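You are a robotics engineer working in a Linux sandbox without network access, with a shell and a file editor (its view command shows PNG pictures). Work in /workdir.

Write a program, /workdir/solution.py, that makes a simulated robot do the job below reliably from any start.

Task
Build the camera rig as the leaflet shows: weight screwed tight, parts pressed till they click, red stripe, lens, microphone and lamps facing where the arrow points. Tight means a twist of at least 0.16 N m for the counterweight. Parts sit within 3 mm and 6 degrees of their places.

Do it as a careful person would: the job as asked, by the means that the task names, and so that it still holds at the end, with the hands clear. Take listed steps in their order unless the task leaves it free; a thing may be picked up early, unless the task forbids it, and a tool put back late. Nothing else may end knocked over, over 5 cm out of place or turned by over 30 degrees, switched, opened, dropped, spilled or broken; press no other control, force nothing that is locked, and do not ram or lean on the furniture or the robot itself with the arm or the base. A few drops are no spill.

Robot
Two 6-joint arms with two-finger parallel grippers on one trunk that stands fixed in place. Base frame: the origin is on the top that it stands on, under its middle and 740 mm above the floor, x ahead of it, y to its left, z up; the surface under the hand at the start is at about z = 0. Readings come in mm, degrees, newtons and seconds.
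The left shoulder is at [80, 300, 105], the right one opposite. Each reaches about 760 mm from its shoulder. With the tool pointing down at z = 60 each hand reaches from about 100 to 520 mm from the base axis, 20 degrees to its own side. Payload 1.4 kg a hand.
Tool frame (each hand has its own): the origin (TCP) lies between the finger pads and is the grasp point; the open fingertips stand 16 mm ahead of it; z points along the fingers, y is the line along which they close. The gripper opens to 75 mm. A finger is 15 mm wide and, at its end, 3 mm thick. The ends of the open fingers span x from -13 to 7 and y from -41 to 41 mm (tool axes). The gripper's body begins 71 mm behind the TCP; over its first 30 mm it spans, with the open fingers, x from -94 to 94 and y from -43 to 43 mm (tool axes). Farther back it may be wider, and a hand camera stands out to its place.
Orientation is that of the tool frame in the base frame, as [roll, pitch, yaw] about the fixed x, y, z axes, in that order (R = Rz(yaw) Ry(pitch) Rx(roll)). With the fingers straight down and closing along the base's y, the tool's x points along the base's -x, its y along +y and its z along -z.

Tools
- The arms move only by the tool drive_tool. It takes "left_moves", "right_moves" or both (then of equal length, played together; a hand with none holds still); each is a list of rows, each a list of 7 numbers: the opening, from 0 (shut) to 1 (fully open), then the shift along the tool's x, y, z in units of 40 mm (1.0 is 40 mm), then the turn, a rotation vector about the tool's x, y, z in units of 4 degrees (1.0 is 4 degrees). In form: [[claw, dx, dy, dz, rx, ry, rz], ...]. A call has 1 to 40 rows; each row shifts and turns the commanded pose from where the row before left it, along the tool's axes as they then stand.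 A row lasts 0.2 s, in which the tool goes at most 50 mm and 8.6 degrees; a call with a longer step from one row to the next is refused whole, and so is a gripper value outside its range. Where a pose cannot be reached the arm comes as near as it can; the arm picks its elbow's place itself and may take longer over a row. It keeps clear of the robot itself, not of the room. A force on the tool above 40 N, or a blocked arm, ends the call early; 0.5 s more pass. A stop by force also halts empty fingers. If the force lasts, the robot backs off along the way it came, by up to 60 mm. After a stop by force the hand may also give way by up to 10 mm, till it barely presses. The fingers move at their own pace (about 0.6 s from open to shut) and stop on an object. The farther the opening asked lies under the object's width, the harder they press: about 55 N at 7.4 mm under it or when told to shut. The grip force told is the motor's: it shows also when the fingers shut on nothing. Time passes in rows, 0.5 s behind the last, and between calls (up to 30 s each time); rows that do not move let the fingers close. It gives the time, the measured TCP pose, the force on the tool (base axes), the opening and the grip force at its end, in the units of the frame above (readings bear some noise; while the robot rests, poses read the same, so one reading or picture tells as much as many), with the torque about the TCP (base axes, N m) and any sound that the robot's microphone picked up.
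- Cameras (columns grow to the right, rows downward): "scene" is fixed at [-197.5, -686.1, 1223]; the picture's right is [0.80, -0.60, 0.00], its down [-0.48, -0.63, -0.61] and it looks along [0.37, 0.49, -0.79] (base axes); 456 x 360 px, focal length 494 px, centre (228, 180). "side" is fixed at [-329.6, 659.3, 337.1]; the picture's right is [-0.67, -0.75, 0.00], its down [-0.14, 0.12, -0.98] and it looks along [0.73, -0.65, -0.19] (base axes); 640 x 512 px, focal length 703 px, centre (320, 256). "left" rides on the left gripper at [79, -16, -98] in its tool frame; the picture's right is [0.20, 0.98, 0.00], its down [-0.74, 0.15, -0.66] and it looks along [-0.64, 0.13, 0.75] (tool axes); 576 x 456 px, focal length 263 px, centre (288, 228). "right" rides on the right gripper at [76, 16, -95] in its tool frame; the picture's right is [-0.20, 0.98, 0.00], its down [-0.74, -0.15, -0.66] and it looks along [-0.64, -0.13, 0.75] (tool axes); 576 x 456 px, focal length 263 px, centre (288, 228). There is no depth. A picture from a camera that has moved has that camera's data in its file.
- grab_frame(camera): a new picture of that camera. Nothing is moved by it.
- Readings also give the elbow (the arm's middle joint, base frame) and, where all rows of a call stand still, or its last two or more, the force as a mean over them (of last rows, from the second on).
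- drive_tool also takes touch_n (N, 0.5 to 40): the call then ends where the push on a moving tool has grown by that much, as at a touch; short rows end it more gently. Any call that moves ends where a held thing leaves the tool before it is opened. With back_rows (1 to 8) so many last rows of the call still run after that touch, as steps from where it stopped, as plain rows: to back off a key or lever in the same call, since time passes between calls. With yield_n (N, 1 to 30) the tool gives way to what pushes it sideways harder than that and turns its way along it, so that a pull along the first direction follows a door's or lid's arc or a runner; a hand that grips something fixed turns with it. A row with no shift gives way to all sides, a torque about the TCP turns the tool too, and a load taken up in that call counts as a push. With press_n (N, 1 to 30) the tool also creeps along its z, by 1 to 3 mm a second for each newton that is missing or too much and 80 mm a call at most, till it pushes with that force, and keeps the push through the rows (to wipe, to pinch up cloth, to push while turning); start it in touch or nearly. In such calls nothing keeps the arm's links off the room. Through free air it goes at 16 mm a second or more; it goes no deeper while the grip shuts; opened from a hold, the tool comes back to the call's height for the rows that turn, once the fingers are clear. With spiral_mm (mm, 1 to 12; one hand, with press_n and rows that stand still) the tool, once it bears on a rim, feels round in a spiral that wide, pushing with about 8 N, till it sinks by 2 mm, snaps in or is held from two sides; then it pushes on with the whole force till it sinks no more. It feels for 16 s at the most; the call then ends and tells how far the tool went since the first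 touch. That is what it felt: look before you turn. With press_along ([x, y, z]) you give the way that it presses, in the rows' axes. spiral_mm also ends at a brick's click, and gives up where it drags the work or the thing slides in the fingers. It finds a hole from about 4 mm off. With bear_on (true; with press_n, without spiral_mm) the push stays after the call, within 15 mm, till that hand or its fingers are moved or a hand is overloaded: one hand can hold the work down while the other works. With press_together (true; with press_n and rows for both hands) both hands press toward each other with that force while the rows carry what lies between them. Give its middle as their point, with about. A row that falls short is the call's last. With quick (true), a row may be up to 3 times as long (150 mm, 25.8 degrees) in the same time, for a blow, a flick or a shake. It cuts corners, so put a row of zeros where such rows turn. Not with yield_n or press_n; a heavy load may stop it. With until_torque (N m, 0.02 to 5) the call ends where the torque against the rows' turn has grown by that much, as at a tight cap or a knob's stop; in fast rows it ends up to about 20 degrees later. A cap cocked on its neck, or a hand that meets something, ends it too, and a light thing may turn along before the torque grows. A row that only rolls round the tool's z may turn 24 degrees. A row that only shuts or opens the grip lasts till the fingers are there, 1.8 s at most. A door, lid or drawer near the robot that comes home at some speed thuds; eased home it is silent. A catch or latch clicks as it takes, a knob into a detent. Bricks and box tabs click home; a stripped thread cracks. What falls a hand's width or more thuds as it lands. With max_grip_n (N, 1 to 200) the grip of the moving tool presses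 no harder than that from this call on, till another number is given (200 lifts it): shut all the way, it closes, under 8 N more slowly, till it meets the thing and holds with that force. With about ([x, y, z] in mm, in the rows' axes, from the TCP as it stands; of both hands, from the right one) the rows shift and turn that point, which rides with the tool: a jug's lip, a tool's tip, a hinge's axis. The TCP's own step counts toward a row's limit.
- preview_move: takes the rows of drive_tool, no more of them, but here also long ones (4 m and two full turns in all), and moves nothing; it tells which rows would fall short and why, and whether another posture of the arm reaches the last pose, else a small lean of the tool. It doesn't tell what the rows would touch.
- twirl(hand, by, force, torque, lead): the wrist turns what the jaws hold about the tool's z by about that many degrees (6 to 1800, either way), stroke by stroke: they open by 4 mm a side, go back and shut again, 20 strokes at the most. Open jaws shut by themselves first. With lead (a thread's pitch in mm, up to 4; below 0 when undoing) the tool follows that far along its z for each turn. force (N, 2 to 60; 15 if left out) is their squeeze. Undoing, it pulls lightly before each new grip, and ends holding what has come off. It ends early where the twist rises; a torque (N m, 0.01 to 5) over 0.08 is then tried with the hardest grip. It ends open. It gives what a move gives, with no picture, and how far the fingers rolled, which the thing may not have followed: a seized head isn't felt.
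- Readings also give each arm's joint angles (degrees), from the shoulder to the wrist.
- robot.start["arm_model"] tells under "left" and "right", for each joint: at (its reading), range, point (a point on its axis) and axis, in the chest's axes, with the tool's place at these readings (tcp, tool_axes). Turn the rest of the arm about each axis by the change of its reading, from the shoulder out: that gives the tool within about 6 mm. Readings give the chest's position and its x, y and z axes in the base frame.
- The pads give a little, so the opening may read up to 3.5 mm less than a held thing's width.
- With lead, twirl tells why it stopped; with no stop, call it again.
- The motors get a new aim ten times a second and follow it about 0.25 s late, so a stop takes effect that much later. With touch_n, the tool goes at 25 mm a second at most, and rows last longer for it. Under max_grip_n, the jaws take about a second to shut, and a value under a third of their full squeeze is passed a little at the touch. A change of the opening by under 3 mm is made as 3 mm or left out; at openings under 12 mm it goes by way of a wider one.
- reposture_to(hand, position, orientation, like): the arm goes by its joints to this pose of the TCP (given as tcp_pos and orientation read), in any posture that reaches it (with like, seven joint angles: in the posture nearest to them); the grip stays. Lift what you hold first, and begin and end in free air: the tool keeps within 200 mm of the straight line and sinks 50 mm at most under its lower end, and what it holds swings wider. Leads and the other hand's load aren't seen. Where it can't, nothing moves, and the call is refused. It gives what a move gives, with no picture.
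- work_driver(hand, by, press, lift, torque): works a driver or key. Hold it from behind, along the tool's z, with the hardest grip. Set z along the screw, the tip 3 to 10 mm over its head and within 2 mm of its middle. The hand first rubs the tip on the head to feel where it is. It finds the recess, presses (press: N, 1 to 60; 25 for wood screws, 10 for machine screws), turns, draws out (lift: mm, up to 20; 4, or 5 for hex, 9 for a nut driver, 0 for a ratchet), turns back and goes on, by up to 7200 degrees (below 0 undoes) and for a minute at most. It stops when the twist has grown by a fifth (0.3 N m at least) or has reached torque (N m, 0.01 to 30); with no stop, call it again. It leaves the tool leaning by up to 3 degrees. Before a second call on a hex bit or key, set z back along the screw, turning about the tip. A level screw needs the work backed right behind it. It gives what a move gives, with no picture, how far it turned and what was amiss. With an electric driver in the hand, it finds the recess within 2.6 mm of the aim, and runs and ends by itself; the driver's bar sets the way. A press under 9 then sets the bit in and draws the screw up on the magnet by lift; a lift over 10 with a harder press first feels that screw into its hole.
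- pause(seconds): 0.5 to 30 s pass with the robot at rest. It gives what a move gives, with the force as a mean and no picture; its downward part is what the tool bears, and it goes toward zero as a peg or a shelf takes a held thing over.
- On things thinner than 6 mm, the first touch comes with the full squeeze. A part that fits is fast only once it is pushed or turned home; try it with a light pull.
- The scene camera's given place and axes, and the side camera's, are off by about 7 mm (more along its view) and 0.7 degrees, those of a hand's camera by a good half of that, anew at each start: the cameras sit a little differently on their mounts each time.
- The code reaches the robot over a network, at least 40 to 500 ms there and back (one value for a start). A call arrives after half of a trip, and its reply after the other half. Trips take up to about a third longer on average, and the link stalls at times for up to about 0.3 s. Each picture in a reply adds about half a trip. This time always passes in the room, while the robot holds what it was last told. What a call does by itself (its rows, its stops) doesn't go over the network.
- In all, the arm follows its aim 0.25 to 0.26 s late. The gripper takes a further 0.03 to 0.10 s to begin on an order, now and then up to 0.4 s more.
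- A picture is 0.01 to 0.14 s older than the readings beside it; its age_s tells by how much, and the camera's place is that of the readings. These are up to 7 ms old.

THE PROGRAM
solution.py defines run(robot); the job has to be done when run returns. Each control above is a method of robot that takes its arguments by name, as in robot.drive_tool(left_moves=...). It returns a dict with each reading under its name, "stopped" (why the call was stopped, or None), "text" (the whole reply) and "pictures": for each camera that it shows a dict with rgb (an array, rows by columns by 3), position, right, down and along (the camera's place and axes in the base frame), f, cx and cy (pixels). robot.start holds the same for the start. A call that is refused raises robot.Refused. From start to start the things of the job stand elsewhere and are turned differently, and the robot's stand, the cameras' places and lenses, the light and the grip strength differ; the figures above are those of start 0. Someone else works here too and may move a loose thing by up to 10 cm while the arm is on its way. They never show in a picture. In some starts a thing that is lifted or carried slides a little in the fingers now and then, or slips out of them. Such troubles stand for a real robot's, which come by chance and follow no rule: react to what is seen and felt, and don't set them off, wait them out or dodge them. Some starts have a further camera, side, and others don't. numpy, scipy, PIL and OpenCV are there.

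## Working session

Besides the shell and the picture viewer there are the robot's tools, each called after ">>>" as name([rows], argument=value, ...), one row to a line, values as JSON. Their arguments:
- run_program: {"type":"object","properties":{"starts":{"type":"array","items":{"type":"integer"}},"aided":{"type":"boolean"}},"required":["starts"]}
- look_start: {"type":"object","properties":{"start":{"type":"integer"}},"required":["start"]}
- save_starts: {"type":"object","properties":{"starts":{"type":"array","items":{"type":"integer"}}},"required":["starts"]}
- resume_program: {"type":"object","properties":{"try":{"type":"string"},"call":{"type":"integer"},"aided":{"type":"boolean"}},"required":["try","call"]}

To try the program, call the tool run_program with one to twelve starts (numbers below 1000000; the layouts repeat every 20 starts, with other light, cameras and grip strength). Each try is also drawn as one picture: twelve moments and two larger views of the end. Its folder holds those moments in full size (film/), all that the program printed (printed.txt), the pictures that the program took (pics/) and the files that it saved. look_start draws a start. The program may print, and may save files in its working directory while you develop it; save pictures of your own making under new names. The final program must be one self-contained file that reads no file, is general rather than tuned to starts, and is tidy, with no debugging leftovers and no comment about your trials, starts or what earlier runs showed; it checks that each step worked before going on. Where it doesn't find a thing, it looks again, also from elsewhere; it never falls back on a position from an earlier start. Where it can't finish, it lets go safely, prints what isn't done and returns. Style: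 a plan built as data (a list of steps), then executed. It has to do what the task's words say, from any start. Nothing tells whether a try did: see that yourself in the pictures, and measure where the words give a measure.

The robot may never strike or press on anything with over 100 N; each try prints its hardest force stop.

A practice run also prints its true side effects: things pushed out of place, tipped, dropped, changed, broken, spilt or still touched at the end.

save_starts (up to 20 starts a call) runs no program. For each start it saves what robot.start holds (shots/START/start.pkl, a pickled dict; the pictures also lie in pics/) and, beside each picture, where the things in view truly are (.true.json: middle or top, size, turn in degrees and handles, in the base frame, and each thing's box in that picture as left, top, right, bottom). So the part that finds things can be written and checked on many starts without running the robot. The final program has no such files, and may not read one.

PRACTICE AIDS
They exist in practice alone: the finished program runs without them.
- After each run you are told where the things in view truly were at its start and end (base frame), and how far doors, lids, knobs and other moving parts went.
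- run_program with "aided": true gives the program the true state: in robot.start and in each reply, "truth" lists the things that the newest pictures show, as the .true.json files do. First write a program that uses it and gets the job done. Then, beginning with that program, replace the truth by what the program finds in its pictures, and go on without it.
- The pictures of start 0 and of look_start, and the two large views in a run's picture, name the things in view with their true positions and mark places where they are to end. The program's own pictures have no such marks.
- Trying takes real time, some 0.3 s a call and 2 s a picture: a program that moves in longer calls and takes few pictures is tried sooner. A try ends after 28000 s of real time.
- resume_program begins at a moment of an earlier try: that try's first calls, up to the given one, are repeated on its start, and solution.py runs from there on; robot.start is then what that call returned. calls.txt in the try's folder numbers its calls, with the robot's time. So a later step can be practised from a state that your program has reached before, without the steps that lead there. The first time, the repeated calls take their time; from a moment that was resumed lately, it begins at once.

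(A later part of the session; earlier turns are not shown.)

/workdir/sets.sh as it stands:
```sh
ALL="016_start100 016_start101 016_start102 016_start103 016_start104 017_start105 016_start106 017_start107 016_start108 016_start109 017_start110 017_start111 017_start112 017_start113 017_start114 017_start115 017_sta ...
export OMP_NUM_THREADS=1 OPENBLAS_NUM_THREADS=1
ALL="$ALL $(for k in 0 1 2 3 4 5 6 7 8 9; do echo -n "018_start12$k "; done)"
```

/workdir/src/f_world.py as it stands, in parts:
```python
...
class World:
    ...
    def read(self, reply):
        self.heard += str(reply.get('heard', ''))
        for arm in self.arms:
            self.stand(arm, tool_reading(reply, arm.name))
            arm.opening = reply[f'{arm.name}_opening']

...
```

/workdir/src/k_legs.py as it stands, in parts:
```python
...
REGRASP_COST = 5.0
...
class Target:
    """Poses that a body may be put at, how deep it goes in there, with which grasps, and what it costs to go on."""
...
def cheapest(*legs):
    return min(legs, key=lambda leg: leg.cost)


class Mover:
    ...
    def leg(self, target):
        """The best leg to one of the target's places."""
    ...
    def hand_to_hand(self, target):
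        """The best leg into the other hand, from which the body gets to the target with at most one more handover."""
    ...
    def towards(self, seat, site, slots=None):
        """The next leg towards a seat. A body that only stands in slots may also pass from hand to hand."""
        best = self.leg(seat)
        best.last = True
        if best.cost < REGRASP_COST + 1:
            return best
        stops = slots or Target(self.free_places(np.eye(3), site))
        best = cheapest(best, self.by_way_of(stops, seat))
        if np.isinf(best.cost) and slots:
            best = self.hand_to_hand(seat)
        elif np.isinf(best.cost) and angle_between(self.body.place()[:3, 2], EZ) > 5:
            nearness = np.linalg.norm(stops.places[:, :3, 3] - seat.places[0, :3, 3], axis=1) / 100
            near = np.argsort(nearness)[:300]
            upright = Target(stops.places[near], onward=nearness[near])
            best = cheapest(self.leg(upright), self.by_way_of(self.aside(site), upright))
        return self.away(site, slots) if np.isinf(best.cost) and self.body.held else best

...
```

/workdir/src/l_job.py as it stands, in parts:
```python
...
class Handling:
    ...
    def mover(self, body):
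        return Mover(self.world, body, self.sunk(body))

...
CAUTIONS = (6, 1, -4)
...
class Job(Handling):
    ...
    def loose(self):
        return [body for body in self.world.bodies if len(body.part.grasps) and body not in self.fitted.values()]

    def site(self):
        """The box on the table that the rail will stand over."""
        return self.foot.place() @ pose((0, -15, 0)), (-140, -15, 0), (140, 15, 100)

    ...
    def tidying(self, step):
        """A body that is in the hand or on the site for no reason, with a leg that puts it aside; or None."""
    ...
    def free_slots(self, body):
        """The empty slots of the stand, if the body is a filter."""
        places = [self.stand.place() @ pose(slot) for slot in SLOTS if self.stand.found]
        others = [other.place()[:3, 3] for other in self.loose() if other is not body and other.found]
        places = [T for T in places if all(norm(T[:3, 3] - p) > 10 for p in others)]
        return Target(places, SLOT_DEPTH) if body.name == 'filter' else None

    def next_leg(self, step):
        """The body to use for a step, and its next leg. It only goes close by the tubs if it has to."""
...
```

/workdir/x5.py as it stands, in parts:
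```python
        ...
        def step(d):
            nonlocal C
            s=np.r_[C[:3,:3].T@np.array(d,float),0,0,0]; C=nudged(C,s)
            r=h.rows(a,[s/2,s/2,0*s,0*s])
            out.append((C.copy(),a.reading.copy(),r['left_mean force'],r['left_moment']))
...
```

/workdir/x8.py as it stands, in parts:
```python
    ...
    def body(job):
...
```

```bash
cd /workdir && head -c 29000 src/l_job.py
```

```text
# ---------------------------------------------------------------- handling parts

SLOT_DEPTH, CHANNEL_DEPTH = 12.0, 44.0
# How far a part goes over its peg before it has to be pressed.
EASY_WAY = 5.5


class Handling:
    """Takes, carries, hands over and puts down bodies."""

    def __init__(self, robot):
        self.world, self.parts = World(robot), make_parts()
        self.hands = Hands(robot, self.world)
        self.eyes = Eyes(self.world, self.hands, self.parts)
        self.foot, self.board, self.stand = [self.new_body(kind) for kind in ('foot', 'board', 'stand')]

    def new_body(self, kind):
        return self.world.new_body(kind, self.parts[kind])

    def sunk(self, body):
        """How deep a loose filter stands in its stand or, higher up, in a lamp."""
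        if body.name != 'filter' or body.held or body.place()[2, 2] < 0.9:
            return 0.0
        return SLOT_DEPTH if body.place()[2, 3] < 100 else CHANNEL_DEPTH

    def mover(self, body):
        return Mover(self.world, body, self.sunk(body))

    def way_out(self, body, leg, tool):
        """How wide the fingers can open at a pose of the tool, and two poses on their way out from there."""
        room, narrow = Room(self.world, leg.arm, [body], alone=True), leg.arm.hand_balls(leg.grip.opening(0))
        stages, clear = room.ways_out(tool[None], narrow, leg.rises and (tool @ inv(leg.hold))[2, 2] > 0.96)
        return leg.grip.opening(min(clear[0] + 2, room.arm_clearance(leg.arm.solve(tool[None]), narrow)[0])), stages[:, 0]

    def back_off(self, body, leg):
        """Opens the fingers and takes the hand away from the body."""
        opening, stages = self.way_out(body, leg, leg.arm.place())
        self.hands.grip(leg.arm, opening)
        self.hands.line(leg.arm, stages[0], 7)
        self.hands.line(leg.arm, stages[1])

    def reach(self, body, leg):
        """Brings the open hand round the body, looking on the way. False if the body has moved too far for that."""
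        arm, hands, planned = leg.arm, self.hands, body.place()
        arm.claw, stages = self.way_out(body, leg, planned @ leg.take)
        near, far = inv(planned) @ stages
        hands.travel(arm, arm.solve(planned @ far))
        self.eyes.check([arm], [body])
        if body.part.stray(planned, body.place()) > 8:
            return False
        hands.line(arm, body.place() @ near)
        hands.settle(arm, body.place() @ near, 2, 1)
        hands.settle(arm, body.place() @ leg.take, 1.2, 3)
        if leg.grip.dip:
            hands.line(arm, shifted(body.place() @ leg.take, -leg.grip.dip * EZ), 2)
        return True

    def pinch(self, body, leg):
        """Shuts the fingers on the body, which then lies square between them."""
        arm, arm.grip = leg.arm, leg.grip
        self.hands.grip(arm, 0, max_grip_n=200)
        if not max(leg.grip.width - 5, 1) < arm.opening < leg.grip.width + 3:
            missed = Setback(f'the fingers shut to {arm.opening:.1f} mm on the {body.name}')
            self.world.doubt(body)
            self.back_off(body, leg)
            raise missed
        T, point, axis = inv(arm.place()) @ body.place(), leg.hold[:3, 3], leg.hold[:3, 1]
        T = turned(T, turn_between(T[:3, :3] @ axis, EY), apply(T, point))
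        self.world.put(body, shifted(T, -apply(T, point)[1] * EY), IN_HAND, arm)

    def lift(self, body, depth):
        """Draws a held body straight up out of that depth, and clear."""
        arm, start = body.parent, body.parent.place()
        if depth:
            self.hands.shift(arm, (depth + 2) * EZ)
        self.hands.line(arm, arm.eased(shifted(start, (depth + LIFT) * EZ)), 8)
        self.eyes.check([arm], [body])

    def take(self, body, leg):
        depth = self.sunk(body)
        self.hands.make_way(leg.arm)
        if self.reach(body, leg):
            self.pinch(body, leg)
            self.lift(body, depth)

    def hand_over(self, body, leg):
        giver = leg.arm
        self.hands.make_way(giver)
        self.hands.travel(giver, giver.solve(leg.place @ leg.hold))
        self.eyes.check(self.eyes.join(giver, apply(body.place(), body.part.skin.points[::3]), [giver.place()]), [body])
        if leg.suits(body) and self.reach(body, leg.next):
            self.pinch(body, leg.next)
            self.hands.grip(giver, leg.grip.opening(6))
            self.hands.line(giver, giver.place() @ pose(-BACK_OFF * EZ))
            self.hands.park(giver)
            self.eyes.check([leg.next.arm], [body])

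    def hover(self, body, base, T, height):
        """The tool's pose that has the held body at a height over the pose T on a base."""
        return shifted(base.place() @ T, height * EZ) @ inv(body.T)

    def height(self, body, base, T):
        return (inv(base.place() @ T) @ body.place())[2, 3]

    def line_up(self, body, leg, base, T, depth):
        """Carries the held body to just over a place on a base and lines it up by the sight of both hands.

        Returns the arms that watch, or nothing if the body has slid too far in the fingers on the way."""
        arm, hands, root = leg.arm, self.hands, self.stand if base is self.stand else self.foot
        hands.make_way(arm)
        hands.travel(arm, arm.solve(arm.eased(self.hover(body, base, T, depth + LIFT))))
        points = body.part.skin.points[::3]
        points = apply(base.place() @ T, points[points[:, 2] < 45] * (0.5, 1, 1) + (0, 0, depth))
        tool = self.hover(body, base, T, 0)
        arms = self.eyes.join(arm, points, [tool, self.way_out(body, leg, tool)[1][1]])
        self.eyes.check(arms, [root, body])
        for _ in range(3):
            if not leg.suits(body) or gap(tool, self.hover(body, base, T, 0))[0] > 12:
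                break
            hands.settle(arm, self.hover(body, base, T, depth + 4), 1.5, 3, body.T[:3, 3])
            self.eyes.check(arms, [body])
            if gap(arm.place(), self.hover(body, base, T, depth + 4))[0] < 3:
                return arms
        return None

    def over_rim(self, body, base, T, depth):
        return self.world.clicked() or self.height(body, base, T) < depth - 0.65 * EASY_WAY

    def enter(self, body, base, T, depth):
        """Gets a lined up body over the rim of its peg or slot: straight down, or else by feeling round."""
        arm, hands = body.parent, self.hands
        hands.settle(arm, self.hover(body, base, T, depth + 2), 0.7, 6, body.T[:3, 3])
        hands.shift(arm, (depth - 7 - self.height(body, base, T)) * EZ, 1.5)
        if not self.over_rim(body, base, T, depth):
            hands.shift(arm, 2 * EZ)
            hands.feel_round(arm)
        level = pose(body.place()[:3, 3], (base.place() @ T)[:3, :3])
        if gap(body.place(), level)[1] > 2 and self.over_rim(body, base, T, depth) and not self.world.clicked():
            hands.line(arm, level @ inv(body.T))

    def slide_in(self, body, base, T, depth):
        """Lets a lined up filter down into a slot, to its bottom."""
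        self.enter(body, base, T, depth)
        if self.over_rim(body, base, T, depth):
            self.hands.push(body.parent, body.place()[:3, 3], 10, self.height(body, base, T) + 5)
        if self.height(body, base, T) > 4:
            self.withdraw(body, base, T, depth, 'did not go into its slot')

    def press_on_top(self, body):
        """Presses on a body's crown with shut fingers, until it clicks."""
        hands = self.hands
        arm, tool, tip = fingertip_pose(self.world, body)
        hands.make_way(arm)
        arm.claw, tool = 0, inv(body.place()) @ tool
        hands.travel(arm, arm.solve(shifted(body.place() @ tool, LIFT * EZ)))
        self.eyes.check([arm], [self.foot])
        hands.settle(arm, shifted(body.place() @ tool, 5 * EZ), 1, 4, tip)
        hands.push(arm, apply(arm.place(), tip), 34, 22, self.world.clicked)
        hands.line(arm, shifted(body.place() @ tool, LIFT * EZ))

    def withdraw(self, body, base, T, depth, why):
        self.lift(body, max(depth - self.height(body, base, T), 0))
        raise Miss(f'the {body.name} {why}')

    def let_go(self, body, leg, base, T):
        self.world.put(body, T, play(body) if base else FLAT, base)
        self.back_off(body, leg)

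    def put_down(self, body, leg):
        arm, hands = leg.arm, self.hands
        if body.name == 'filter' and leg.place[2, 2] > 0.9:
            T = inv(self.stand.place()) @ leg.place
            if not self.line_up(body, leg, self.stand, T, SLOT_DEPTH):
                return
            self.slide_in(body, self.stand, T, SLOT_DEPTH)
            self.let_go(body, leg, self.stand, T)
        else:
            hands.make_way(arm)
            hands.travel(arm, arm.solve(arm.eased(shifted(leg.place, LIFT * EZ) @ inv(body.T))))
            self.eyes.check([arm], [body])
            if not leg.suits(body):
                return
            hands.settle(arm, shifted(leg.place, 5 * EZ) @ inv(body.T), 2, 2, body.T[:3, 3])
            hands.shift(arm, (leg.place[2, 3] - 2.5 - body.place()[2, 3]) * EZ, 2)
            self.let_go(body, leg, None, body.part.settled(leg.place))
        self.eyes.check([arm], [body])


# ---------------------------------------------------------------- the job


class Step:
    """One line of the plan. A part goes onto an earlier one, at a seat in that one's frame, this deep."""

    def __init__(self, action, name, kind=None, onto=None, seat=(0, 0, 0), depth=0.0):
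        self.action, self.name, self.kind, self.onto = action, name, kind, onto
        self.seat, self.depth = pose(seat), depth


PLAN = [
    Step('find', 'parts'),
    Step('mount', 'counterweight', 'weight', 'foot', (0, 62, 23), 8.0),
    Step('tighten', 'counterweight', 'weight', 'foot', (0, 62, 17)),
    Step('press', 'column', 'column', 'foot', (0, -15, 17), 18.3),
    Step('press', 'cross rail', 'rail', 'column', (0, 0, 99.7), 10.0),
    Step('press', 'camera', 'camera', 'cross rail', (0, 0, 16.1), 8.4),
    Step('press', 'microphone', 'microphone', 'camera', (0, -0.4, 65.4), 8.1),
    Step('press', 'first lamp', 'lamp', 'cross rail', (115, 0, 16.1), 11.7),
    Step('press', 'second lamp', 'lamp', 'cross rail', (-115, 0, 16.1), 11.7),
    Step('slide', 'first filter', 'filter', 'first lamp', (0, -6.7, 43.8), CHANNEL_DEPTH),
    Step('slide', 'second filter', 'filter', 'second lamp', (0, -6.7, 43.8), CHANNEL_DEPTH),
    Step('inspect', 'rig'),
]
TRIES = 8
CAUTIONS = (6, 1, -4)
THREAD_PITCH = 1.5
# Degrees: a step in turning the counterweight, and how far it runs before the end of its thread is near.
TURN_STEP, FREE_TURN = 5, 1320
# The twist (N m) that is read, with the wrist's friction in it, when the counterweight is well tight.
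TIGHT = 0.36


class Job(Handling):
    """Carries out the plan. Each action is a method that takes its step, and raises a setback if it did not work."""

    def __init__(self, robot):
        super().__init__(robot)
        self.fitted, self.done, self.screwed = {'foot': self.foot}, [], 0

    def todo(self):
        return [step for step in PLAN if step not in self.done]

    def loose(self):
        return [body for body in self.world.bodies if len(body.part.grasps) and body not in self.fitted.values()]

    def site(self):
        """The box on the table that the rail will stand over."""
        return self.foot.place() @ pose((0, -15, 0)), (-140, -15, 0), (140, 15, 100)

    def seat(self, step):
        return self.fitted[step.onto].place() @ step.seat

    def find(self, step):
        world, eyes = self.world, self.eyes
        for arm in world.arms if not eyes.rounds else ():
            self.hands.follow(arm, [arm.joints(), HOME, mirrored(arm, PARKED)])
        views = eyes.look_round()
        eyes.calibrate(views, self.foot, self.board)
        if not self.foot.found:
            raise Miss('the foot and its board were not found')
        for slot in SLOTS:
            world.put(self.new_body('filter'), pose(slot), spread((1.5, 1.5, 0.3), 1), self.stand)
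        for kind in ('leaflet', 'laundry tub', 'towel tub', 'napkin tub'):
            eyes.find(self.new_body(kind), views)
        eyes.find(self.stand, views)
        for kind in ('column', 'rail', 'camera', 'lamp', 'lamp', 'microphone', 'weight'):
            eyes.find(self.new_body(kind), views)
        for body in self.loose():
            if not body.found and body.name != 'filter':
                eyes.find(body, views)
            if not body.found:
                world.doubt(body)

    def tidying(self, step):
        """A body that is in the hand or on the site for no reason, with a leg that puts it aside; or None."""
        others = [body for body in self.loose() if body.found and body.name not in (step.kind, 'filter')]
        if step.kind == 'rail' and not any(map(self.world.held_by, self.world.arms)):
            T, low, high = self.site()
            points = [apply(inv(T) @ body.place(), body.part.balls[:, :3]) for body in others]
            others = [body for body, p in zip(others, points) if np.maximum(low - p, p - high)[:, :2].max(1).min() < 12]
        else:
            others = [body for body in others if body.held]
        for body in others:
            mover = self.mover(body)
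            leg = mover.leg(mover.aside(self.site()))
            if np.isfinite(leg.cost):
                return body, leg
        return None

    def free_slots(self, body):
        """The empty slots of the stand, if the body is a filter."""
        places = [self.stand.place() @ pose(slot) for slot in SLOTS if self.stand.found]
        others = [other.place()[:3, 3] for other in self.loose() if other is not body and other.found]
        places = [T for T in places if all(norm(T[:3, 3] - p) > 10 for p in others)]
        return Target(places, SLOT_DEPTH) if body.name == 'filter' else None

    def next_leg(self, step):
        """The body to use for a step, and its next leg. It only goes close by the tubs if it has to."""
        bodies = [body for body in self.loose() if body.name == step.kind]
        usable, seat = [body for body in bodies if body.held] or [body for body in bodies if body.found], self.seat(step)
        for self.world.caution in CAUTIONS if usable else ():
            legs = [self.mover(body).towards(Target([seat], step.depth), self.site(), self.free_slots(body)) for body in usable]
            if np.isfinite(cheapest(*legs).cost):
                return min(zip(usable, legs), key=lambda option: option[1].cost)
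        for body in bodies:
            self.world.doubt(body)
        raise Setback(f'no way was found to bring the {step.name}' if usable else f'the {step.name} was not found')

    def fetch(self, step, rim=0.0):
        """Brings a step's part to just over its seat and the rim there. Returns it, its last leg and who watches."""
        for _ in range(16):
            body, leg = self.tidying(step) or self.next_leg(step)
            self.world.rename(body, leg.like)
            if body.parent is not leg.arm:
                self.take(body, leg)
            if not leg.suits(body):
                continue
            if leg.next:
                self.hand_over(body, leg)
            elif not leg.last:
                self.put_down(body, leg)
            else:
                arms = self.line_up(body, leg, self.fitted[step.onto], step.seat, step.depth + rim)
                if arms:
                    self.world.heard = ''
                    return body, leg, arms
        raise Setback(f'the {step.name} could not be brought to its seat')

    def leave(self, step, body, leg, arms, height=0.0):
        """Lets go of a part at its seat or, if it has not clicked, at this height; and sees that it stays there."""
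        world, base = self.world, self.fitted[step.onto]
        T, self.fitted[step.name] = shifted(step.seat, 0 if world.clicked() else height * EZ), body
        world.loosen(self.foot, FLAT / 2)
        self.let_go(body, leg, base, T)
        views = self.eyes.check(arms, [self.foot])
        if not world.clicked():
            if not self.eyes.follow(body, views, LEANING) or body.part.stray(body.T, T) > (9 if height else 5):
                self.lose(body, f'the {step.name} did not stay at its seat')
            if not height:
                world.put(body, T, play(body), base)

    def lose(self, body, why):
        """Takes a part to be loose again, and not known to be where it was."""
        self.world.put(body, body.place(), LEANING)
        self.world.doubt(body)
        raise Setback(why)

    def mount(self, step):
        """Sets the counterweight onto its stud, down to where the thread begins."""
        if step.name not in self.fitted:
            body, leg, arms = self.fetch(step)
            self.enter(body, self.foot, step.seat, step.depth)
            if not self.over_rim(body, self.foot, step.seat, step.depth):
                self.withdraw(body, self.foot, step.seat, step.depth, 'did not go over its stud')
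            self.screwed = 0
            self.leave(step, body, leg, arms)

    def longest_stroke(self, body):
        """The leg whose hand can turn the counterweight farthest, and its poses on the way in the weight's frame."""
        grasp, best = np.argmin(body.part.grasps[:, 2, 2] + 0.01 * body.part.costs), (None, [])
        turns = np.array([pose(R=rot(EZ, -yaw)) @ body.part.grasps[grasp] for yaw in range(0, 720, TURN_STEP)])
        for arm in self.world.arms:
            tools = arm.eased(body.place() @ turns)
            q = arm.solve(tools)
            room = Room(self.world, arm, [body], alone=True).arm_clearance(q, arm.hand_balls(60))
            runs, count = ndimage.label((arm.margin(q) > 3) & (tools[:, 2, 2] < -0.998) & (room > 2))
            best = max([best] + [(arm, turns[runs == k + 1]) for k in range(count)], key=lambda run: len(run[1]))
        arm, turns = best
        if len(turns) < 6:
            raise Setback('there is no room to turn the counterweight')
        return Leg(0, arm, body.part, grasp, np.eye(4), turns[0]), turns[:41]

    def stroke(self, arm, tools):
        """Turns the gripped counterweight through poses of the tool: briskly while it runs free, then step by step.

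        Returns the last pose reached, and whether the twist has risen there and holds against a little more."""
        def reached():
            return int(np.argmin([gap(arm.place(), T)[1] for T in tools]))

        def holds(goal):
            return self.hands.drive(arm, [goal])[f'{arm.name}_moment'][2] > TIGHT

        brisk = tools[1:1 + max(FREE_TURN - self.screwed, 0) // TURN_STEP]
        if len(brisk) and not self.hands.drive(arm, brisk, until_torque=TIGHT)['stopped'] and len(brisk) == len(tools) - 1:
            return reached(), False
        for goal in tools[reached() + 1:]:
            if holds(goal) and holds(turned(arm.place(), rot(EZ, -1), arm.place()[:3, 3])):
                return reached(), True
        return reached(), False

    def tighten(self, step):
        """Screws the counterweight down, stroke by stroke. If it resists early, it has to do so in three grips."""
        body, hands = self.fitted[step.name], self.hands
        leg, turns = self.longest_stroke(body)
        arm, resisted, limit = leg.arm, 0, self.screwed + 2 * FREE_TURN
        hands.make_way(arm)
        if not self.reach(body, leg):
            raise Setback('the counterweight has moved')
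        while resisted < 3 and self.screwed < limit:
            hands.grip(arm, 0)
            if abs(arm.opening - leg.grip.width) > 3:
                break
            reached, tight = self.stroke(arm, arm.eased(shifted(body.place(), -0.5 * EZ) @ turns))
            self.screwed += TURN_STEP * max(reached, 1)
            resisted = (resisted + (3 if self.screwed > FREE_TURN else 1)) * tight
            body.T[2, 3] = max(body.T[2, 3] - THREAD_PITCH * TURN_STEP * reached / 360, step.seat[2, 3])
            hands.grip(arm, 60)
            if resisted < 3:
                hands.drive(arm, arm.eased(body.place() @ turns[reached::-1]))
                hands.settle(arm, arm.eased(body.place() @ turns[0]), 1.5, 2)
        self.back_off(body, leg)
        self.world.loosen(self.foot, FLAT)
        self.eyes.check([arm], [self.foot])
        if resisted < 3:
            self.world.doubt(body)
            raise Setback('the counterweight did not get tight')
        self.world.put(body, step.seat, SEATED, self.foot)

    def press(self, step):
        """Sets a part onto its peg and presses it home: in the hand if that has it over the peg, or else on its top."""
        world, base = self.world, self.fitted[step.onto]
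        if step.name not in self.fitted:
            body, leg, arms = self.fetch(step)
            self.enter(body, base, step.seat, step.depth)
            if self.over_rim(body, base, step.seat, step.depth) and norm(leg.grip.point[:2]) < 20:
                self.hands.push(leg.arm, self.seat(step)[:3, 3], 34, self.height(body, base, step.seat) + 10, world.clicked)
            if not world.clicked():
                self.eyes.check(arms, [body])
                if not self.over_rim(body, base, step.seat, step.depth) or body.part.stray(body.place(), self.seat(step)) > 22:
                    self.withdraw(body, base, step.seat, step.depth, 'did not go over its peg')
            self.leave(step, body, leg, arms, step.depth - EASY_WAY)
        body = self.fitted[step.name]
        if not world.clicked():
            self.press_on_top(body)
        if not world.clicked():
            self.lose(body, f'the {step.name} did not click')
        world.put(body, step.seat, play(body), base)

    def slide(self, step):
        if step.name not in self.fitted:
            body, leg, arms = self.fetch(step, 8)
            self.slide_in(body, self.fitted[step.onto], step.seat, step.depth)
            self.leave(step, body, leg, arms)

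    def inspect(self, step):
        """Looks the rig over from both sides, and takes the hands clear."""
        world, views = self.world, []
        points = np.array([body.middle() for body in self.fitted.values()])
        for arm in world.arms:
            self.hands.make_way(arm)
            if self.eyes.go_to(arm, self.eyes.viewpoints(arm, points, EX, Room(world, arm))[:9:3]):
                views.append(self.eyes.view(arm))
            self.hands.park(arm)
        for name, body in self.fitted.items():
            if not self.eyes.sits(body, views):
                world.doubt(body)
                raise Setback(f'the {name} was not seen at its seat')

    def recover(self):
        """Finds everything afresh, and takes up again the steps of parts that have come off."""
        steps = [step for step in self.todo() if step.onto in self.fitted]
        for arm in self.world.arms:
            self.hands.rise(arm)
        self.eyes.look_again(lambda body: self.seat(steps[0]) if steps and steps[0].kind == body.name and self.foot.found else None)
        for name, body in list(self.fitted.items()):
            if body.parent is None and body is not self.foot:
                del self.fitted[name]
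                self.done = [step for step in self.done if step.name != name]
        if not self.foot.found:
            raise Setback('the foot was not found')

    def put_away(self, body):
        leg = self.mover(body).away(self.site(), self.free_slots(body))
        if np.isfinite(leg.cost):
            self.world.rename(body, leg.like)
            self.put_down(body, leg)

    def retire(self):
        """Puts down whatever is held and takes the hands clear."""
        for arm in self.world.arms:
            for _ in range(3):
                try:
                    if self.world.held_by(arm):
                        self.put_away(self.world.held_by(arm))
                    self.hands.rise(arm)
                    self.hands.park(arm)
                except (Setback, self.world.robot.Refused) as setback:
                    print(f'While leaving off: {setback}.')

    def work(self):
        """Goes through the plan. After every other miss the part in hand is put down, and everything is found afresh."""
        setbacks, unsure, afresh = self.world.setbacks, False, False
        while self.todo() and setbacks.count(self.todo()[0]) < TRIES:
            try:
                for body in [body for body in self.loose() if body.held and afresh]:
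                    self.put_away(body)
                if unsure or self.world.doubted:
                    self.recover()
                step, unsure, afresh = self.todo()[0], False, False
                getattr(self, step.action)(step)
                self.done.append(step)
                self.world.mishaps.clear()
            except (Setback, self.world.robot.Refused) as setback:
                print(f'Setback: {setback}.')
                setbacks.append(self.todo()[0])
                self.world.mishaps += self.world.goals.items()
                afresh = isinstance(setback, Miss) and not afresh and setbacks.count(setbacks[-1]) % 2 == 0
                unsure = bool(self.done) and (afresh or not isinstance(setback, Miss))
            self.world.goals.clear()
        self.retire()
        for step in self.todo():
            print(f'Not done: {step.action} the {step.name}.')


def run(robot):
    Job(robot).work()
```

```bash
cd /workdir && grep -E "^STEP|^ LEG|^SETBACK" v/plan_017_start119.txt | uniq | cut -c1-110 | sed -n '/first filter/,$p' | head -30; echo; . ./sets.sh; for r in $(echo $ALL | cut -d' ' -f1-20); do echo $r $(grep -E "^ LEG (line_up|hand_over|take)" v/plan_$r.txt | awk '{c=$10; if (c+0>9) printf "%s:%s:%s:%s ", $2,$3,$4,c}' | tr ' ' '\n' | uniq | head -8) $(grep -c "OUT OF REACH" v/plan_$r.txt) $(grep SETBACK v/plan_$r.txt | head -2 | cut -c1-80); done
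```

```text
STEP slide first filter #155
 LEG take filter right grip 1 tilt 52 cost 3.7 last #155
 LEG line_up filter right grip 1 tilt 52 cost 3.7 last #162
STEP slide second filter #185
 LEG take filter right grip 0 tilt 0 cost 9.0  #185
 LEG put_down filter right grip 0 tilt 0 cost 9.0  #192
 LEG line_up filter right grip 0 tilt 0 cost 9.0  #192
 LEG take filter right grip 1 tilt 68 cost 6.6 last #204
 LEG line_up filter right grip 1 tilt 68 cost 6.6 last #212
 LEG line_up filter right grip 1 tilt 68 cost 2.7 last #222
 LEG line_up filter right grip 1 tilt 68 cost 2.7 last #232
 LEG line_up filter right grip 1 tilt 68 cost 2.7 last #242
 LEG line_up filter right grip 1 tilt 68 cost 2.7 last #252
 LEG line_up filter right grip 1 tilt 68 cost 2.7 last #262
 LEG line_up filter right grip 1 tilt 68 cost 2.7 last #272
 LEG line_up filter right grip 1 tilt 68 cost 2.7 last #282
 LEG line_up filter right grip 1 tilt 68 cost 2.7 last #292
 LEG line_up filter right grip 1 tilt 68 cost 2.7 last #302
 LEG line_up filter right grip 1 tilt 68 cost 2.7 last #312
 LEG line_up filter right grip 1 tilt 68 cost 2.7 last #322
 LEG line_up filter right grip 1 tilt 68 cost 2.7 last #332
 LEG line_up filter right grip 1 tilt 68 cost 2.7 last #342
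 LEG line_up filter right grip 1 tilt 68 cost 2.7 last #352
SETBACK #362 Setback('the second filter could not be brought to its seat')
STEP slide second filter #362
 LEG line_up filter right grip 1 tilt 68 cost 5.2 last #362
 LEG line_up filter right grip 1 tilt 68 cost 5.2 last #372
 LEG line_up filter right grip 1 tilt 68 cost 5.2 last #382
 LEG line_up filter right grip 1 tilt 68 cost 5.2 last #392
 LEG line_up filter right grip 1 tilt 68 cost 5.2 last #402

016_start100 0
016_start101 0
016_start102 0
016_start103 take:lamp:right:12.9 0
016_start104 take:filter:right:11.6 hand_over:filter:right:11.6 hand_over:filter:right:10.9 1 SETBACK #212 Miss('there is no clear way for the left arm')
017_start105 0
016_start106 take:lamp:right:13.3 take:lamp:left:10.0 0
017_start107 0
016_start108 0
016_start109 take:lamp:right:13.0 take:lamp:left:10.0 0
017_start110 0
017_start111 0
017_start112 take:lamp:right:16.3 0
017_start113 0
017_start114 take:filter:right:11.8 hand_over:filter:right:11.8 hand_over:filter:right:11.1 0 SETBACK #177 Miss('there is no clear way for the left arm')
017_start115 0
017_start116 0
017_start117 0
017_start118 1
017_start119 line_up:filter:right:10.2 line_up:filter:right:12.7 line_up:filter:right:15.2 line_up:filter:right:17.7 line_up:filter:right:20.2 1143 SETBACK #362 Setback('the second filter could not be brought to its seat') SETBACK #522 Setback('the second filter could not be brought to its seat')
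```

```bash
cd /workdir && cat ed.py both.sh && python - <<'E'
from ed import *
E
python - <<'E'
import re
p='/workdir/src/l_job.py'; s=open(p).read()
s=s.replace('''    def next_leg(self, step):
        """The body to use for a step, and its next leg. It only goes close by the tubs if it has to."""
        bodies = [body for body in self.loose() if body.name == step.kind]
        usable, seat = [body for body in bodies if body.held] or [body for body in bodies if body.found], self.seat(step)
        for self.world.caution in CAUTIONS if usable else ():
            legs = [self.mover(body).towards(Target([seat], step.depth), self.site(), self.free_slots(body)) for body in usable]
''','''    def next_leg(self, step, depth):
        """The body to use for a step, and its next leg. It only goes close by the tubs if it has to."""
        bodies, seat = [body for body in self.loose() if body.name == step.kind], Target([self.seat(step)], depth)
        usable = [body for body in bodies if body.held] or [body for body in bodies if body.found]
        for self.world.caution in CAUTIONS if usable else ():
            legs = [self.mover(body).towards(seat, self.site(), self.free_slots(body)) for body in usable]
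''')
s=s.replace("self.tidying(step) or self.next_leg(step)","self.tidying(step) or self.next_leg(step, step.depth + rim + 2)")
open(p,'w').write(s)
p='/workdir/src/k_legs.py'; s=open(p).read()
s=s.replace('''        if np.isinf(best.cost) and slots:
            best = self.hand_to_hand(seat)
''','''        if slots and best.cost > 2 * REGRASP_COST:
            best = cheapest(best, self.hand_to_hand(seat))
''')
open(p,'w').write(s)
E
. ./sets.sh; cp o1.txt o1_prev.txt; time bash both.sh t52.py o3.txt $(echo $ALL | cut -d' ' -f1-20) >/dev/null 2>&1; grep -v "OUT OF REACH" o3.txt | uniq | cut -c1-150; grep -c "OUT OF" o3.txt
```

```text
def sub(path, a, b, new):
    s=open(path).read(); i=s.index(a); j=s.index(b,i) if b else len(s)
    open(path,'w').write(s[:i]+new+s[j:])
def rep(path, old, new):
    s=open(path).read(); assert old in s,(path,old); open(path,'w').write(s.replace(old,new))
# both.sh script out args...  (two processes)
s=$1; o=$2; shift 2; a=(); b=(); i=0; for x in "$@"; do if (( i++ % 2 )); then b+=($x); else a+=($x); fi; done
python $s "${a[@]}" > $o.a 2>&1 & python $s "${b[@]}" > $o.b 2>&1; wait; cat $o.a $o.b | sort -t_ -k2 > $o; rm $o.a $o.b
Setback: there is no clear way for the left arm.
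016_start100 247 clock 639 cpu 24  t  t t tP tpt t tpt t tpt 
016_start101 239 clock 637 cpu 23  t  t t tP tpt t tpt t tH 
016_start102 237 clock 624 cpu 19  t  t t tP tpt t t t tpt 
016_start103 275 clock 708 cpu 65  t  t t tP tpt tpt tptpt t tpt 
016_start104 294 clock 788 cpu 54  t  t tptptpt tP tpt t tpt tH HH tH 
017_start105 212 clock 562 cpu 24  t  t t tP t t t t tH 
016_start106 248 clock 637 cpu 31  t  t t tP t t tptpt t tpt 
017_start107 227 clock 596 cpu 25  t  t t tP t t tpt t tH 
016_start108 228 clock 614 cpu 20  t  t t tP tpt t tpt t t 
016_start109 238 clock 641 cpu 35  t  t t tP t t tptpt t tH 
017_start110 238 clock 633 cpu 29  t  t t tP tpt t tpt t tH 
017_start111 235 clock 617 cpu 22  t  t t tP tpt t t t tpt 
017_start112 250 clock 673 cpu 42  t  t t tP tpt t tpt t tpt 
017_start113 237 clock 628 cpu 27  t  t t tP tpt t tpt t tH 
017_start114 258 clock 702 cpu 34  t  t tpt tP t t tpt tHH tH 
017_start115 248 clock 662 cpu 24  t  t t tP tpt t tpt t tpt 
017_start116 220 clock 598 cpu 14  t  t t tP tpt t t t t 
017_start117 251 clock 656 cpu 28  t  t t tptP t tpt tpt t tH 
017_start118 232 clock 619 cpu 34  t  t t tP t tpt tpt t t 
017_start119 225 clock 598 cpu 20  t  t t tP t t tpt t tH 
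2
real	5m3.882s
user	9m47.223s
sys	0m4.141s
```

```bash
cd /workdir && for f in $(grep -l "OUT OF REACH" v/plan_01[67]_start1[01]*.txt); do echo == $f; grep -B5 -A4 "   OUT OF REACH" $f | cut -c1-150; done; grep -B9 -A12 SETBACK v/plan_016_start104.txt | cut -c1-150
```

```text
== v/plan_016_start104.txt
  #194 drive l 1 {'max_grip_n': 200} [409.38, -179.49, 111.96] F [0, 0, 0] o 15.6 M [0, 0, 0.5]  
  #195 drive l 4  [409.47, -179.3, 137.0] F [0, 0, 0] o 15.6  
     CHECK lamp moved [0.0, 0.0, 0.0, 0.0, 0.0, 0.0] est [409.3, -175.5, 83.0, -0.0, -0.0, -84.6]
 LEG line_up lamp left grip 0 tilt 45 cost 3.1 last #195
  #196 drive l 29  [256.44, 95.03, 272.62] F [0, 0, 0] o 15.6  
   OUT OF REACH right [ -92.  -28.   56.  327.  -39. -170.]
  #197 drive r 40  [163.57, -243.97, 759.97] F [0, 0, 0] o 40.0 out of reach [ -92.  -28.   56.  327.  -39. -170.] 
     CHECK foot moved [0.0, 0.0, 0.0, 0.0, 0.0, 0.0] est [267.4, -19.8, 27.1, -0.0, 0.0, -90.0]
     CHECK lamp moved [0.0, 0.0, 0.0, 0.0, 0.0, 0.0] est [252.6, 95.2, 227.5, -0.0, 0.0, -90.0]
  #198 drive l 6  [256.28, 94.99, 251.56] F [0, 0, 0] o 15.6  
== v/plan_017_start118.txt
  #87 drive l 1 {'max_grip_n': 200} [187.74, 86.34, 64.05] F [0, 0, 0] o 39.6 M [0, 0, 0.5]  
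  #88 drive l 4  [187.99, 86.65, 89.04] F [0, 0, 0] o 39.6  
     CHECK camera moved [0.0, 0.0, 0.0, 0.0, 0.0, 0.0] est [216.4, 61.8, 71.8, -0.0, -0.0, -14.2]
 LEG line_up camera left grip 0 tilt 45 cost 2.2 last #88
  #89 drive l 19  [308.12, -140.54, 232.39] F [0, 0, 0] o 39.6  
   OUT OF REACH right [-114.  -19.   55.  242.   -0.  160.]
  #90 drive r 40  [162.6, -151.95, 535.76] F [0, 0, 0] o 44.99533474445343 out of reach [-114.  -19.   55.  242.   -0.  160.] 
     CHECK foot moved [0.0, 0.0, 0.0, 0.0, 0.0, 0.0] est [320.0, -175.1, 27.1, -0.0, 0.0, -90.4]
     CHECK camera moved [0.0, 0.0, 0.0, 0.0, 0.0, 0.0] est [285.8, -174.9, 212.9, -0.0, 0.0, -90.4]
  #91 drive l 6  [307.93, -140.64, 211.39] F [0, 0, 0] o 39.6  
  #207 drive r 5  [270.98, -314.15, 80.57] F [0, 0, 0] o 28.0  
  #208 drive r 1 {'max_grip_n': 200} [270.98, -314.15, 80.57] F [0, 0, 0] o 3.6 M [0, 0, 0.5]  
  #209 drive r 4  [270.94, -314.09, 94.6] F [0, 0, 0] o 3.6  
  #210 drive r 3  [270.89, -314.01, 117.64] F [0, 0, 0] o 3.6  
     CHECK filter moved [0.0, 0.0, 0.0, 0.0, 0.0, 0.0] est [272.3, -310.1, 85.9, 0.0, 0.0, 90.0]
 LEG hand_over filter right grip 0 tilt 8 cost 11.7  #210
  #211 drive r 19  [274.04, -56.79, 420.74] F [0, 0, 0] o 3.6  
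  #212 drive l 23  [292.05, 53.55, 430.01] F [0, 0, 0] o 0.0  
     CHECK filter moved [0.0, 0.0, 0.0, 0.0, 0.0, 0.0] est [295.7, -30.7, 406.8, -85.7, 7.8, 147.7]
SETBACK #212 Miss('there is no clear way for the left arm')
STEP slide first filter #212
 LEG hand_over filter right grip 0 tilt 8 cost 11.0  #212
  #213 drive l 23  [235.34, 510.56, 236.26] F [0, 0, 0] o 28.0  
  #214 drive r 9  [333.84, 82.88, 361.44] F [0, 0, 0] o 3.6  
  #215 drive l 18  [348.51, 175.55, 349.79] F [0, 0, 0] o 0.0  
     CHECK filter moved [0.0, 0.0, 0.0, 0.0, 0.0, 0.0] est [366.2, 103.2, 341.4, -88.2, 0.4, 127.1]
  #216 drive l 16  [341.81, 154.84, 353.86] F [0, 0, 0] o 28.0  
     CHECK filter moved [0.0, 0.0, 0.0, 0.0, 0.0, 0.0] est [366.2, 103.2, 341.4, -88.2, 0.4, 127.1]
  #217 drive l 3  [368.93, 133.38, 354.66] F [0, 0, 0] o 28.0  
  #218 drive l 5  [384.45, 121.13, 355.08] F [0, 0, 0] o 28.0  
  #219 drive l 1 {'max_grip_n': 200} [384.45, 121.13, 355.08] F [0, 0, 0] o 3.6 M [0, 0, 0.5]  
  #220 drive r 1  [333.84, 82.88, 361.44] F [0, 0, 0] o 14.0  
```

```bash
cd /workdir && cat src/j_eyes.py
```

```text
# ---------------------------------------------------------------- looking

# Joint angles of the left arm, high above the table, from which its camera sees all of its half.
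SURVEY = ((0, -10, 80, 90, 0, 0), (-45, 5, 70, 70, 40, -45), (-50, 5, 65, 60, 5, 105), (-60, -15, 80, 90, -15, 105),
          (-65, -15, 95, 80, -35, 105), (5, -10, 75, 90, 25, 95), (30, -30, 95, 80, 15, 70),
          (40, -15, 85, 90, 0, 85), (15, 0, 70, 88, 0, -60))
FLAT = spread((2, 2, 0.15), (0.08, 0.08, 1.5))
LEANING = spread(2.5, 3)
IN_HAND = spread((1.5, 0.6, 1.5), (1, 2, 1))
SLID = spread((10, 0.5, 14), (0.7, 12, 0.7))
SEATED = spread(0.3, (0.25, 0.25, 1.5))
SHIFTED = spread((10, 10, 0.5), (0.5, 0.5, 10))
# A line of sight, in a hand camera's frame, that is clear of the fingers.
SIGHT = unit((0, -0.42, 1))


def play(body):
    """How far a part may be off its seat: the tall, slim ones can lean."""
    return spread(0.4, 1.5) if body.name in ('lamp', 'filter') else SEATED


class Eyes:
    """Finds the bodies with the hands' cameras and keeps the world's estimate up to date."""

    def __init__(self, world, hands, parts):
        self.world, self.hands, self.parts, self.rounds = world, hands, parts, 0

    def view(self, arm, ignored=()):
        """A new view, with its camera placed by all that it shows but the ignored bodies."""
        world = self.world
        view = world.snap(arm)
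        for _ in range(2 if world.known() else 0):
            feet = [body for body in world.known() if body.name == 'foot' and body not in ignored]
            shown = world.fit(view, feet, ignored)
            if sum(length * (share - 0.7) for length, share in shown.values()) >= 0:
                break
            world.unsettle(arm, spread(3, 1.2))
        return view

    def follow(self, body, views, deviations):
        """Brings a body's pose up to date, in case it has slid in the fingers or been shifted. False if it is gone."""
        T, finder = body.place(), Finder(self.world, views, body)
        found, length, share = finder.near(T, freedom(T, body.parent.place() if body.held else pose(body.middle()), deviations))
        if (length < 25 or share < 0.8) and finder.denies(found):
            return False
        if body.part.stray(T, found) > 2.5:
            self.world.put(body, body.T @ inv(T) @ found, IN_HAND if body.held else np.minimum(deviations, LEANING), body.parent)
        return True

    def sits(self, body, views):
        """False if the views show that a body is gone from its place on another, or stands proud of it."""
        T, finder = body.place(), Finder(self.world, views, body)
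        found, length, share = finder.near(T, freedom(T, pose(body.middle()), spread(4, 3)))
        return found[2, 3] < T[2, 3] + 4 if length > 40 and share > 0.8 else not finder.denies(T)

    def check(self, arms, bodies):
        """Looks with these arms at bodies that may have moved, and raises a setback if any loose body is gone."""
        world = self.world
        views = [self.view(arm, [body for body in bodies if body.held]) for arm in arms]
        gone = [body for body in bodies if not body.held and not self.follow(body, views, SHIFTED)]
        for body in (body for body in bodies if body.held):
            self.follow(body, views, SLID if body.parent in arms else 2 * IN_HAND)
        for view in views:
            gone += [body for body, (length, share) in world.fit(view).items()
                     if length > 25 and share < 0.35 and body.parent is None and body.name != 'board'
                     and body not in bodies and not self.follow(body, views, SHIFTED)]
        for body in gone:
            world.doubt(body)
        if gone:
            raise Setback(f'the {gone[0].name} is not where it was')
        return views

    def viewpoints(self, arm, points, line, room):
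        """Joint angles, the best first, from which a camera sees the points, about along a line."""
        world, chance, count = self.world, self.world.chance(), 20000
        cameras = np.tile(np.eye(4), (count, 1, 1))
        cameras[:, :3, :3] = Rotation.from_quat(chance.normal(size=(count, 4))).as_matrix()
        ways, distances = cameras[:, :3, :3] @ SIGHT, chance.uniform(150, 330, count)
        cameras[:, :3, 3] = points.mean(0) - distances[:, None] * ways
        q = arm.solve(cameras @ inv(arm.mount))
        costs = distances / 150 - ways[:, 2] + 2 * np.linalg.norm(cross(ways, line), axis=1)
        index = np.flatnonzero((arm.margin(q) > 5) & (ways[:, 2] < -0.1) & (ways[:, 2] > -0.85))
        if len(index):
            index = index[room.arm_clearance(q[index], self.hands.burden(arm, 30)) > 20]
        index = index[np.argsort(costs[index])[:120]]
        balls, scene = world.other(arm).balls(), [(body.shape, body.place()) for body in world.known()]
        for k in index:
            eye = cameras[k, :3, 3]
            along = unit(points - eye) @ (balls[:, :3] - eye).T
            hidden = (((balls[:, :3] - eye) ** 2).sum(1) - along ** 2 < (balls[:, 3] + 8) ** 2).any(1)
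            depth = cast(points - eye, [(shape, shifted(T, -eye)) for shape, T in scene])[0]
            own = np.r_[arm.link_balls(q[k]), carried(arm.tool_at(q[k]), WRIST_BALLS)]
            costs[k] += 6 * (hidden | (depth < 0.85)).mean() + max(80 - apart(own, balls), 0) / 30
        return q[index[np.argsort(costs[index])]]

    def go_to(self, arm, stations):
        """Takes the arm to the first of these joint angles that there is a clear way to. False if there is none."""
        for q in stations:
            try:
                corners = Room(self.world, arm).route(q, self.hands.burden(arm, 30), [(120, 0)])
            except Setback:
                continue
            self.hands.follow(arm, corners)
            return True
        return False

    def join(self, worker, points, tools):
        """Brings the other arm's camera to watch points, clear of the worker's coming poses. Returns who sees them."""
        helper = self.world.other(worker)
        helper.claw, room = 0, Room(self.world, helper)
        for q in worker.solve(np.array(tools)):
            room.add_arm(worker, q)
        stations = self.viewpoints(helper, points, worker.place()[:3, 1], room)
        return [worker, helper] if self.go_to(helper, stations[:9:3]) else [worker]

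    def look_round(self, places=()):
        """Views of the whole table, each time from a little elsewhere, and more of these places on it."""
        world, hands, views, chance = self.world, self.hands, [], np.random.default_rng(self.rounds)
        ring = np.array([rot(EZ, yaw) @ (70, 0, 25) for yaw in range(0, 360, 30)])
        for arm in world.arms:
            hands.make_way(arm)
            arm.claw, room, held = 0, Room(world, arm), world.held_by(arm)
            if held:
                self.follow(held, [self.view(arm, [held])], SLID)
            room.add(pose(), (-900, -900, 0), (900, 900, 100), 0)
            stations = mirrored(arm, SURVEY)
            if self.rounds:
                stations += chance.normal(0, (6, 2, 2, 2, 6, 8), stations.shape)
                stations = stations[(arm.margin(stations) > 0) & (room.arm_clearance(stations, hands.burden(arm, 30)) > 15)]
            extra = [self.viewpoints(arm, ring + place * (1, 1, 0), line, room)[:2] for place in places for line in (EX, EY) if not held]
            for options in [*stations[:, None], *extra]:
                if self.go_to(arm, options):
                    views.append(self.view(arm, world.doubted))
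            hands.park(arm)
        self.rounds += 1
        self.place_cameras(views)
        return views

    def place_cameras(self, views):
        for view in views:
            self.world.mount_camera(view)

    def calibrate(self, views, foot, board):
        """Learns the arms' errors from views of the foot, and then of the board too."""
        world, standing = self.world, [arm.reading for arm in self.world.arms]
        prior = world.cov.copy()

        def in_view(view):
            return view.sees(view.project(apply(inv(view.T) @ foot.T, foot.shape.points))).mean()

        finder = Finder(world, views, foot)
        guesses = (finder.upright(site, 1)[0] for _, site in itertools.islice(finder.sites(), 3))
        for guess in (T @ pose(R=rot(EZ, yaw)) for T in guesses for yaw in (0, 90, 180, 270, 30, 60, 120, 150)):
            world.put(foot, guess, spread((15, 15, 0.1), (0.05, 0.05, 4)))
            clear = sorted((view for view in views if in_view(view) > 0.35), key=in_view, reverse=True)
            shares = [world.fit(view, [foot]).get(foot, (0, 0))[1] for view in clear]
            if shares and np.median(shares) > 0.8:
                self.place_cameras(views)
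                self.find(foot, views)
                if self.find(board, views):
                    break
            world.cov, foot.T = prior.copy(), None
            for arm in world.arms:
                arm.errors[:] = 0
        for view in sorted(views, key=in_view, reverse=True) if foot.found else ():
            world.fit(view, [foot])
        for arm, reading in zip(world.arms, standing):
            world.stand(arm, reading)
        self.place_cameras(views)

    def find(self, body, views, guesses=()):
        """Searches the views for a body, with all that is on it, and tries the guesses too. True if it is there."""
        part, solids = body.part, self.world.solids(body)
        if len(solids) > len(part.shape.solids):
            body.part = Part(solids)
        found = Finder(self.world, views, body).search(guesses)
        body.part = part
        if found:
            self.world.put(body, found[0], FLAT if found[1] else LEANING)
        return bool(found)

    def look_again(self, seat):
        """Checks each body in new views and searches for those in doubt, which may also have come to lie at a seat."""
        world = self.world
        views = self.look_round([T[:3, 3] for T in world.doubted.values() if T is not None])
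        for body in [body for body in world.bodies if body.part.exact and body.name != 'board' and not body.held]:
            T, parent, place = body.T, body.parent, body.place() if body.found else None
            if body.found and body not in world.doubted:
                if self.sits(body, views) if parent else self.follow(body, views, SHIFTED):
                    continue
            if parent is None or parent.found:
                body.T = None
                self.find(body, views, [guess for guess in (place, seat(body)) if guess is not None])
                if parent and (not body.found or (gap(place, body.T)[0] < 3.5 and body.part.stray(place, body.T) < 10)):
                    world.put(body, T, play(body), parent)
        world.doubted.clear()
```

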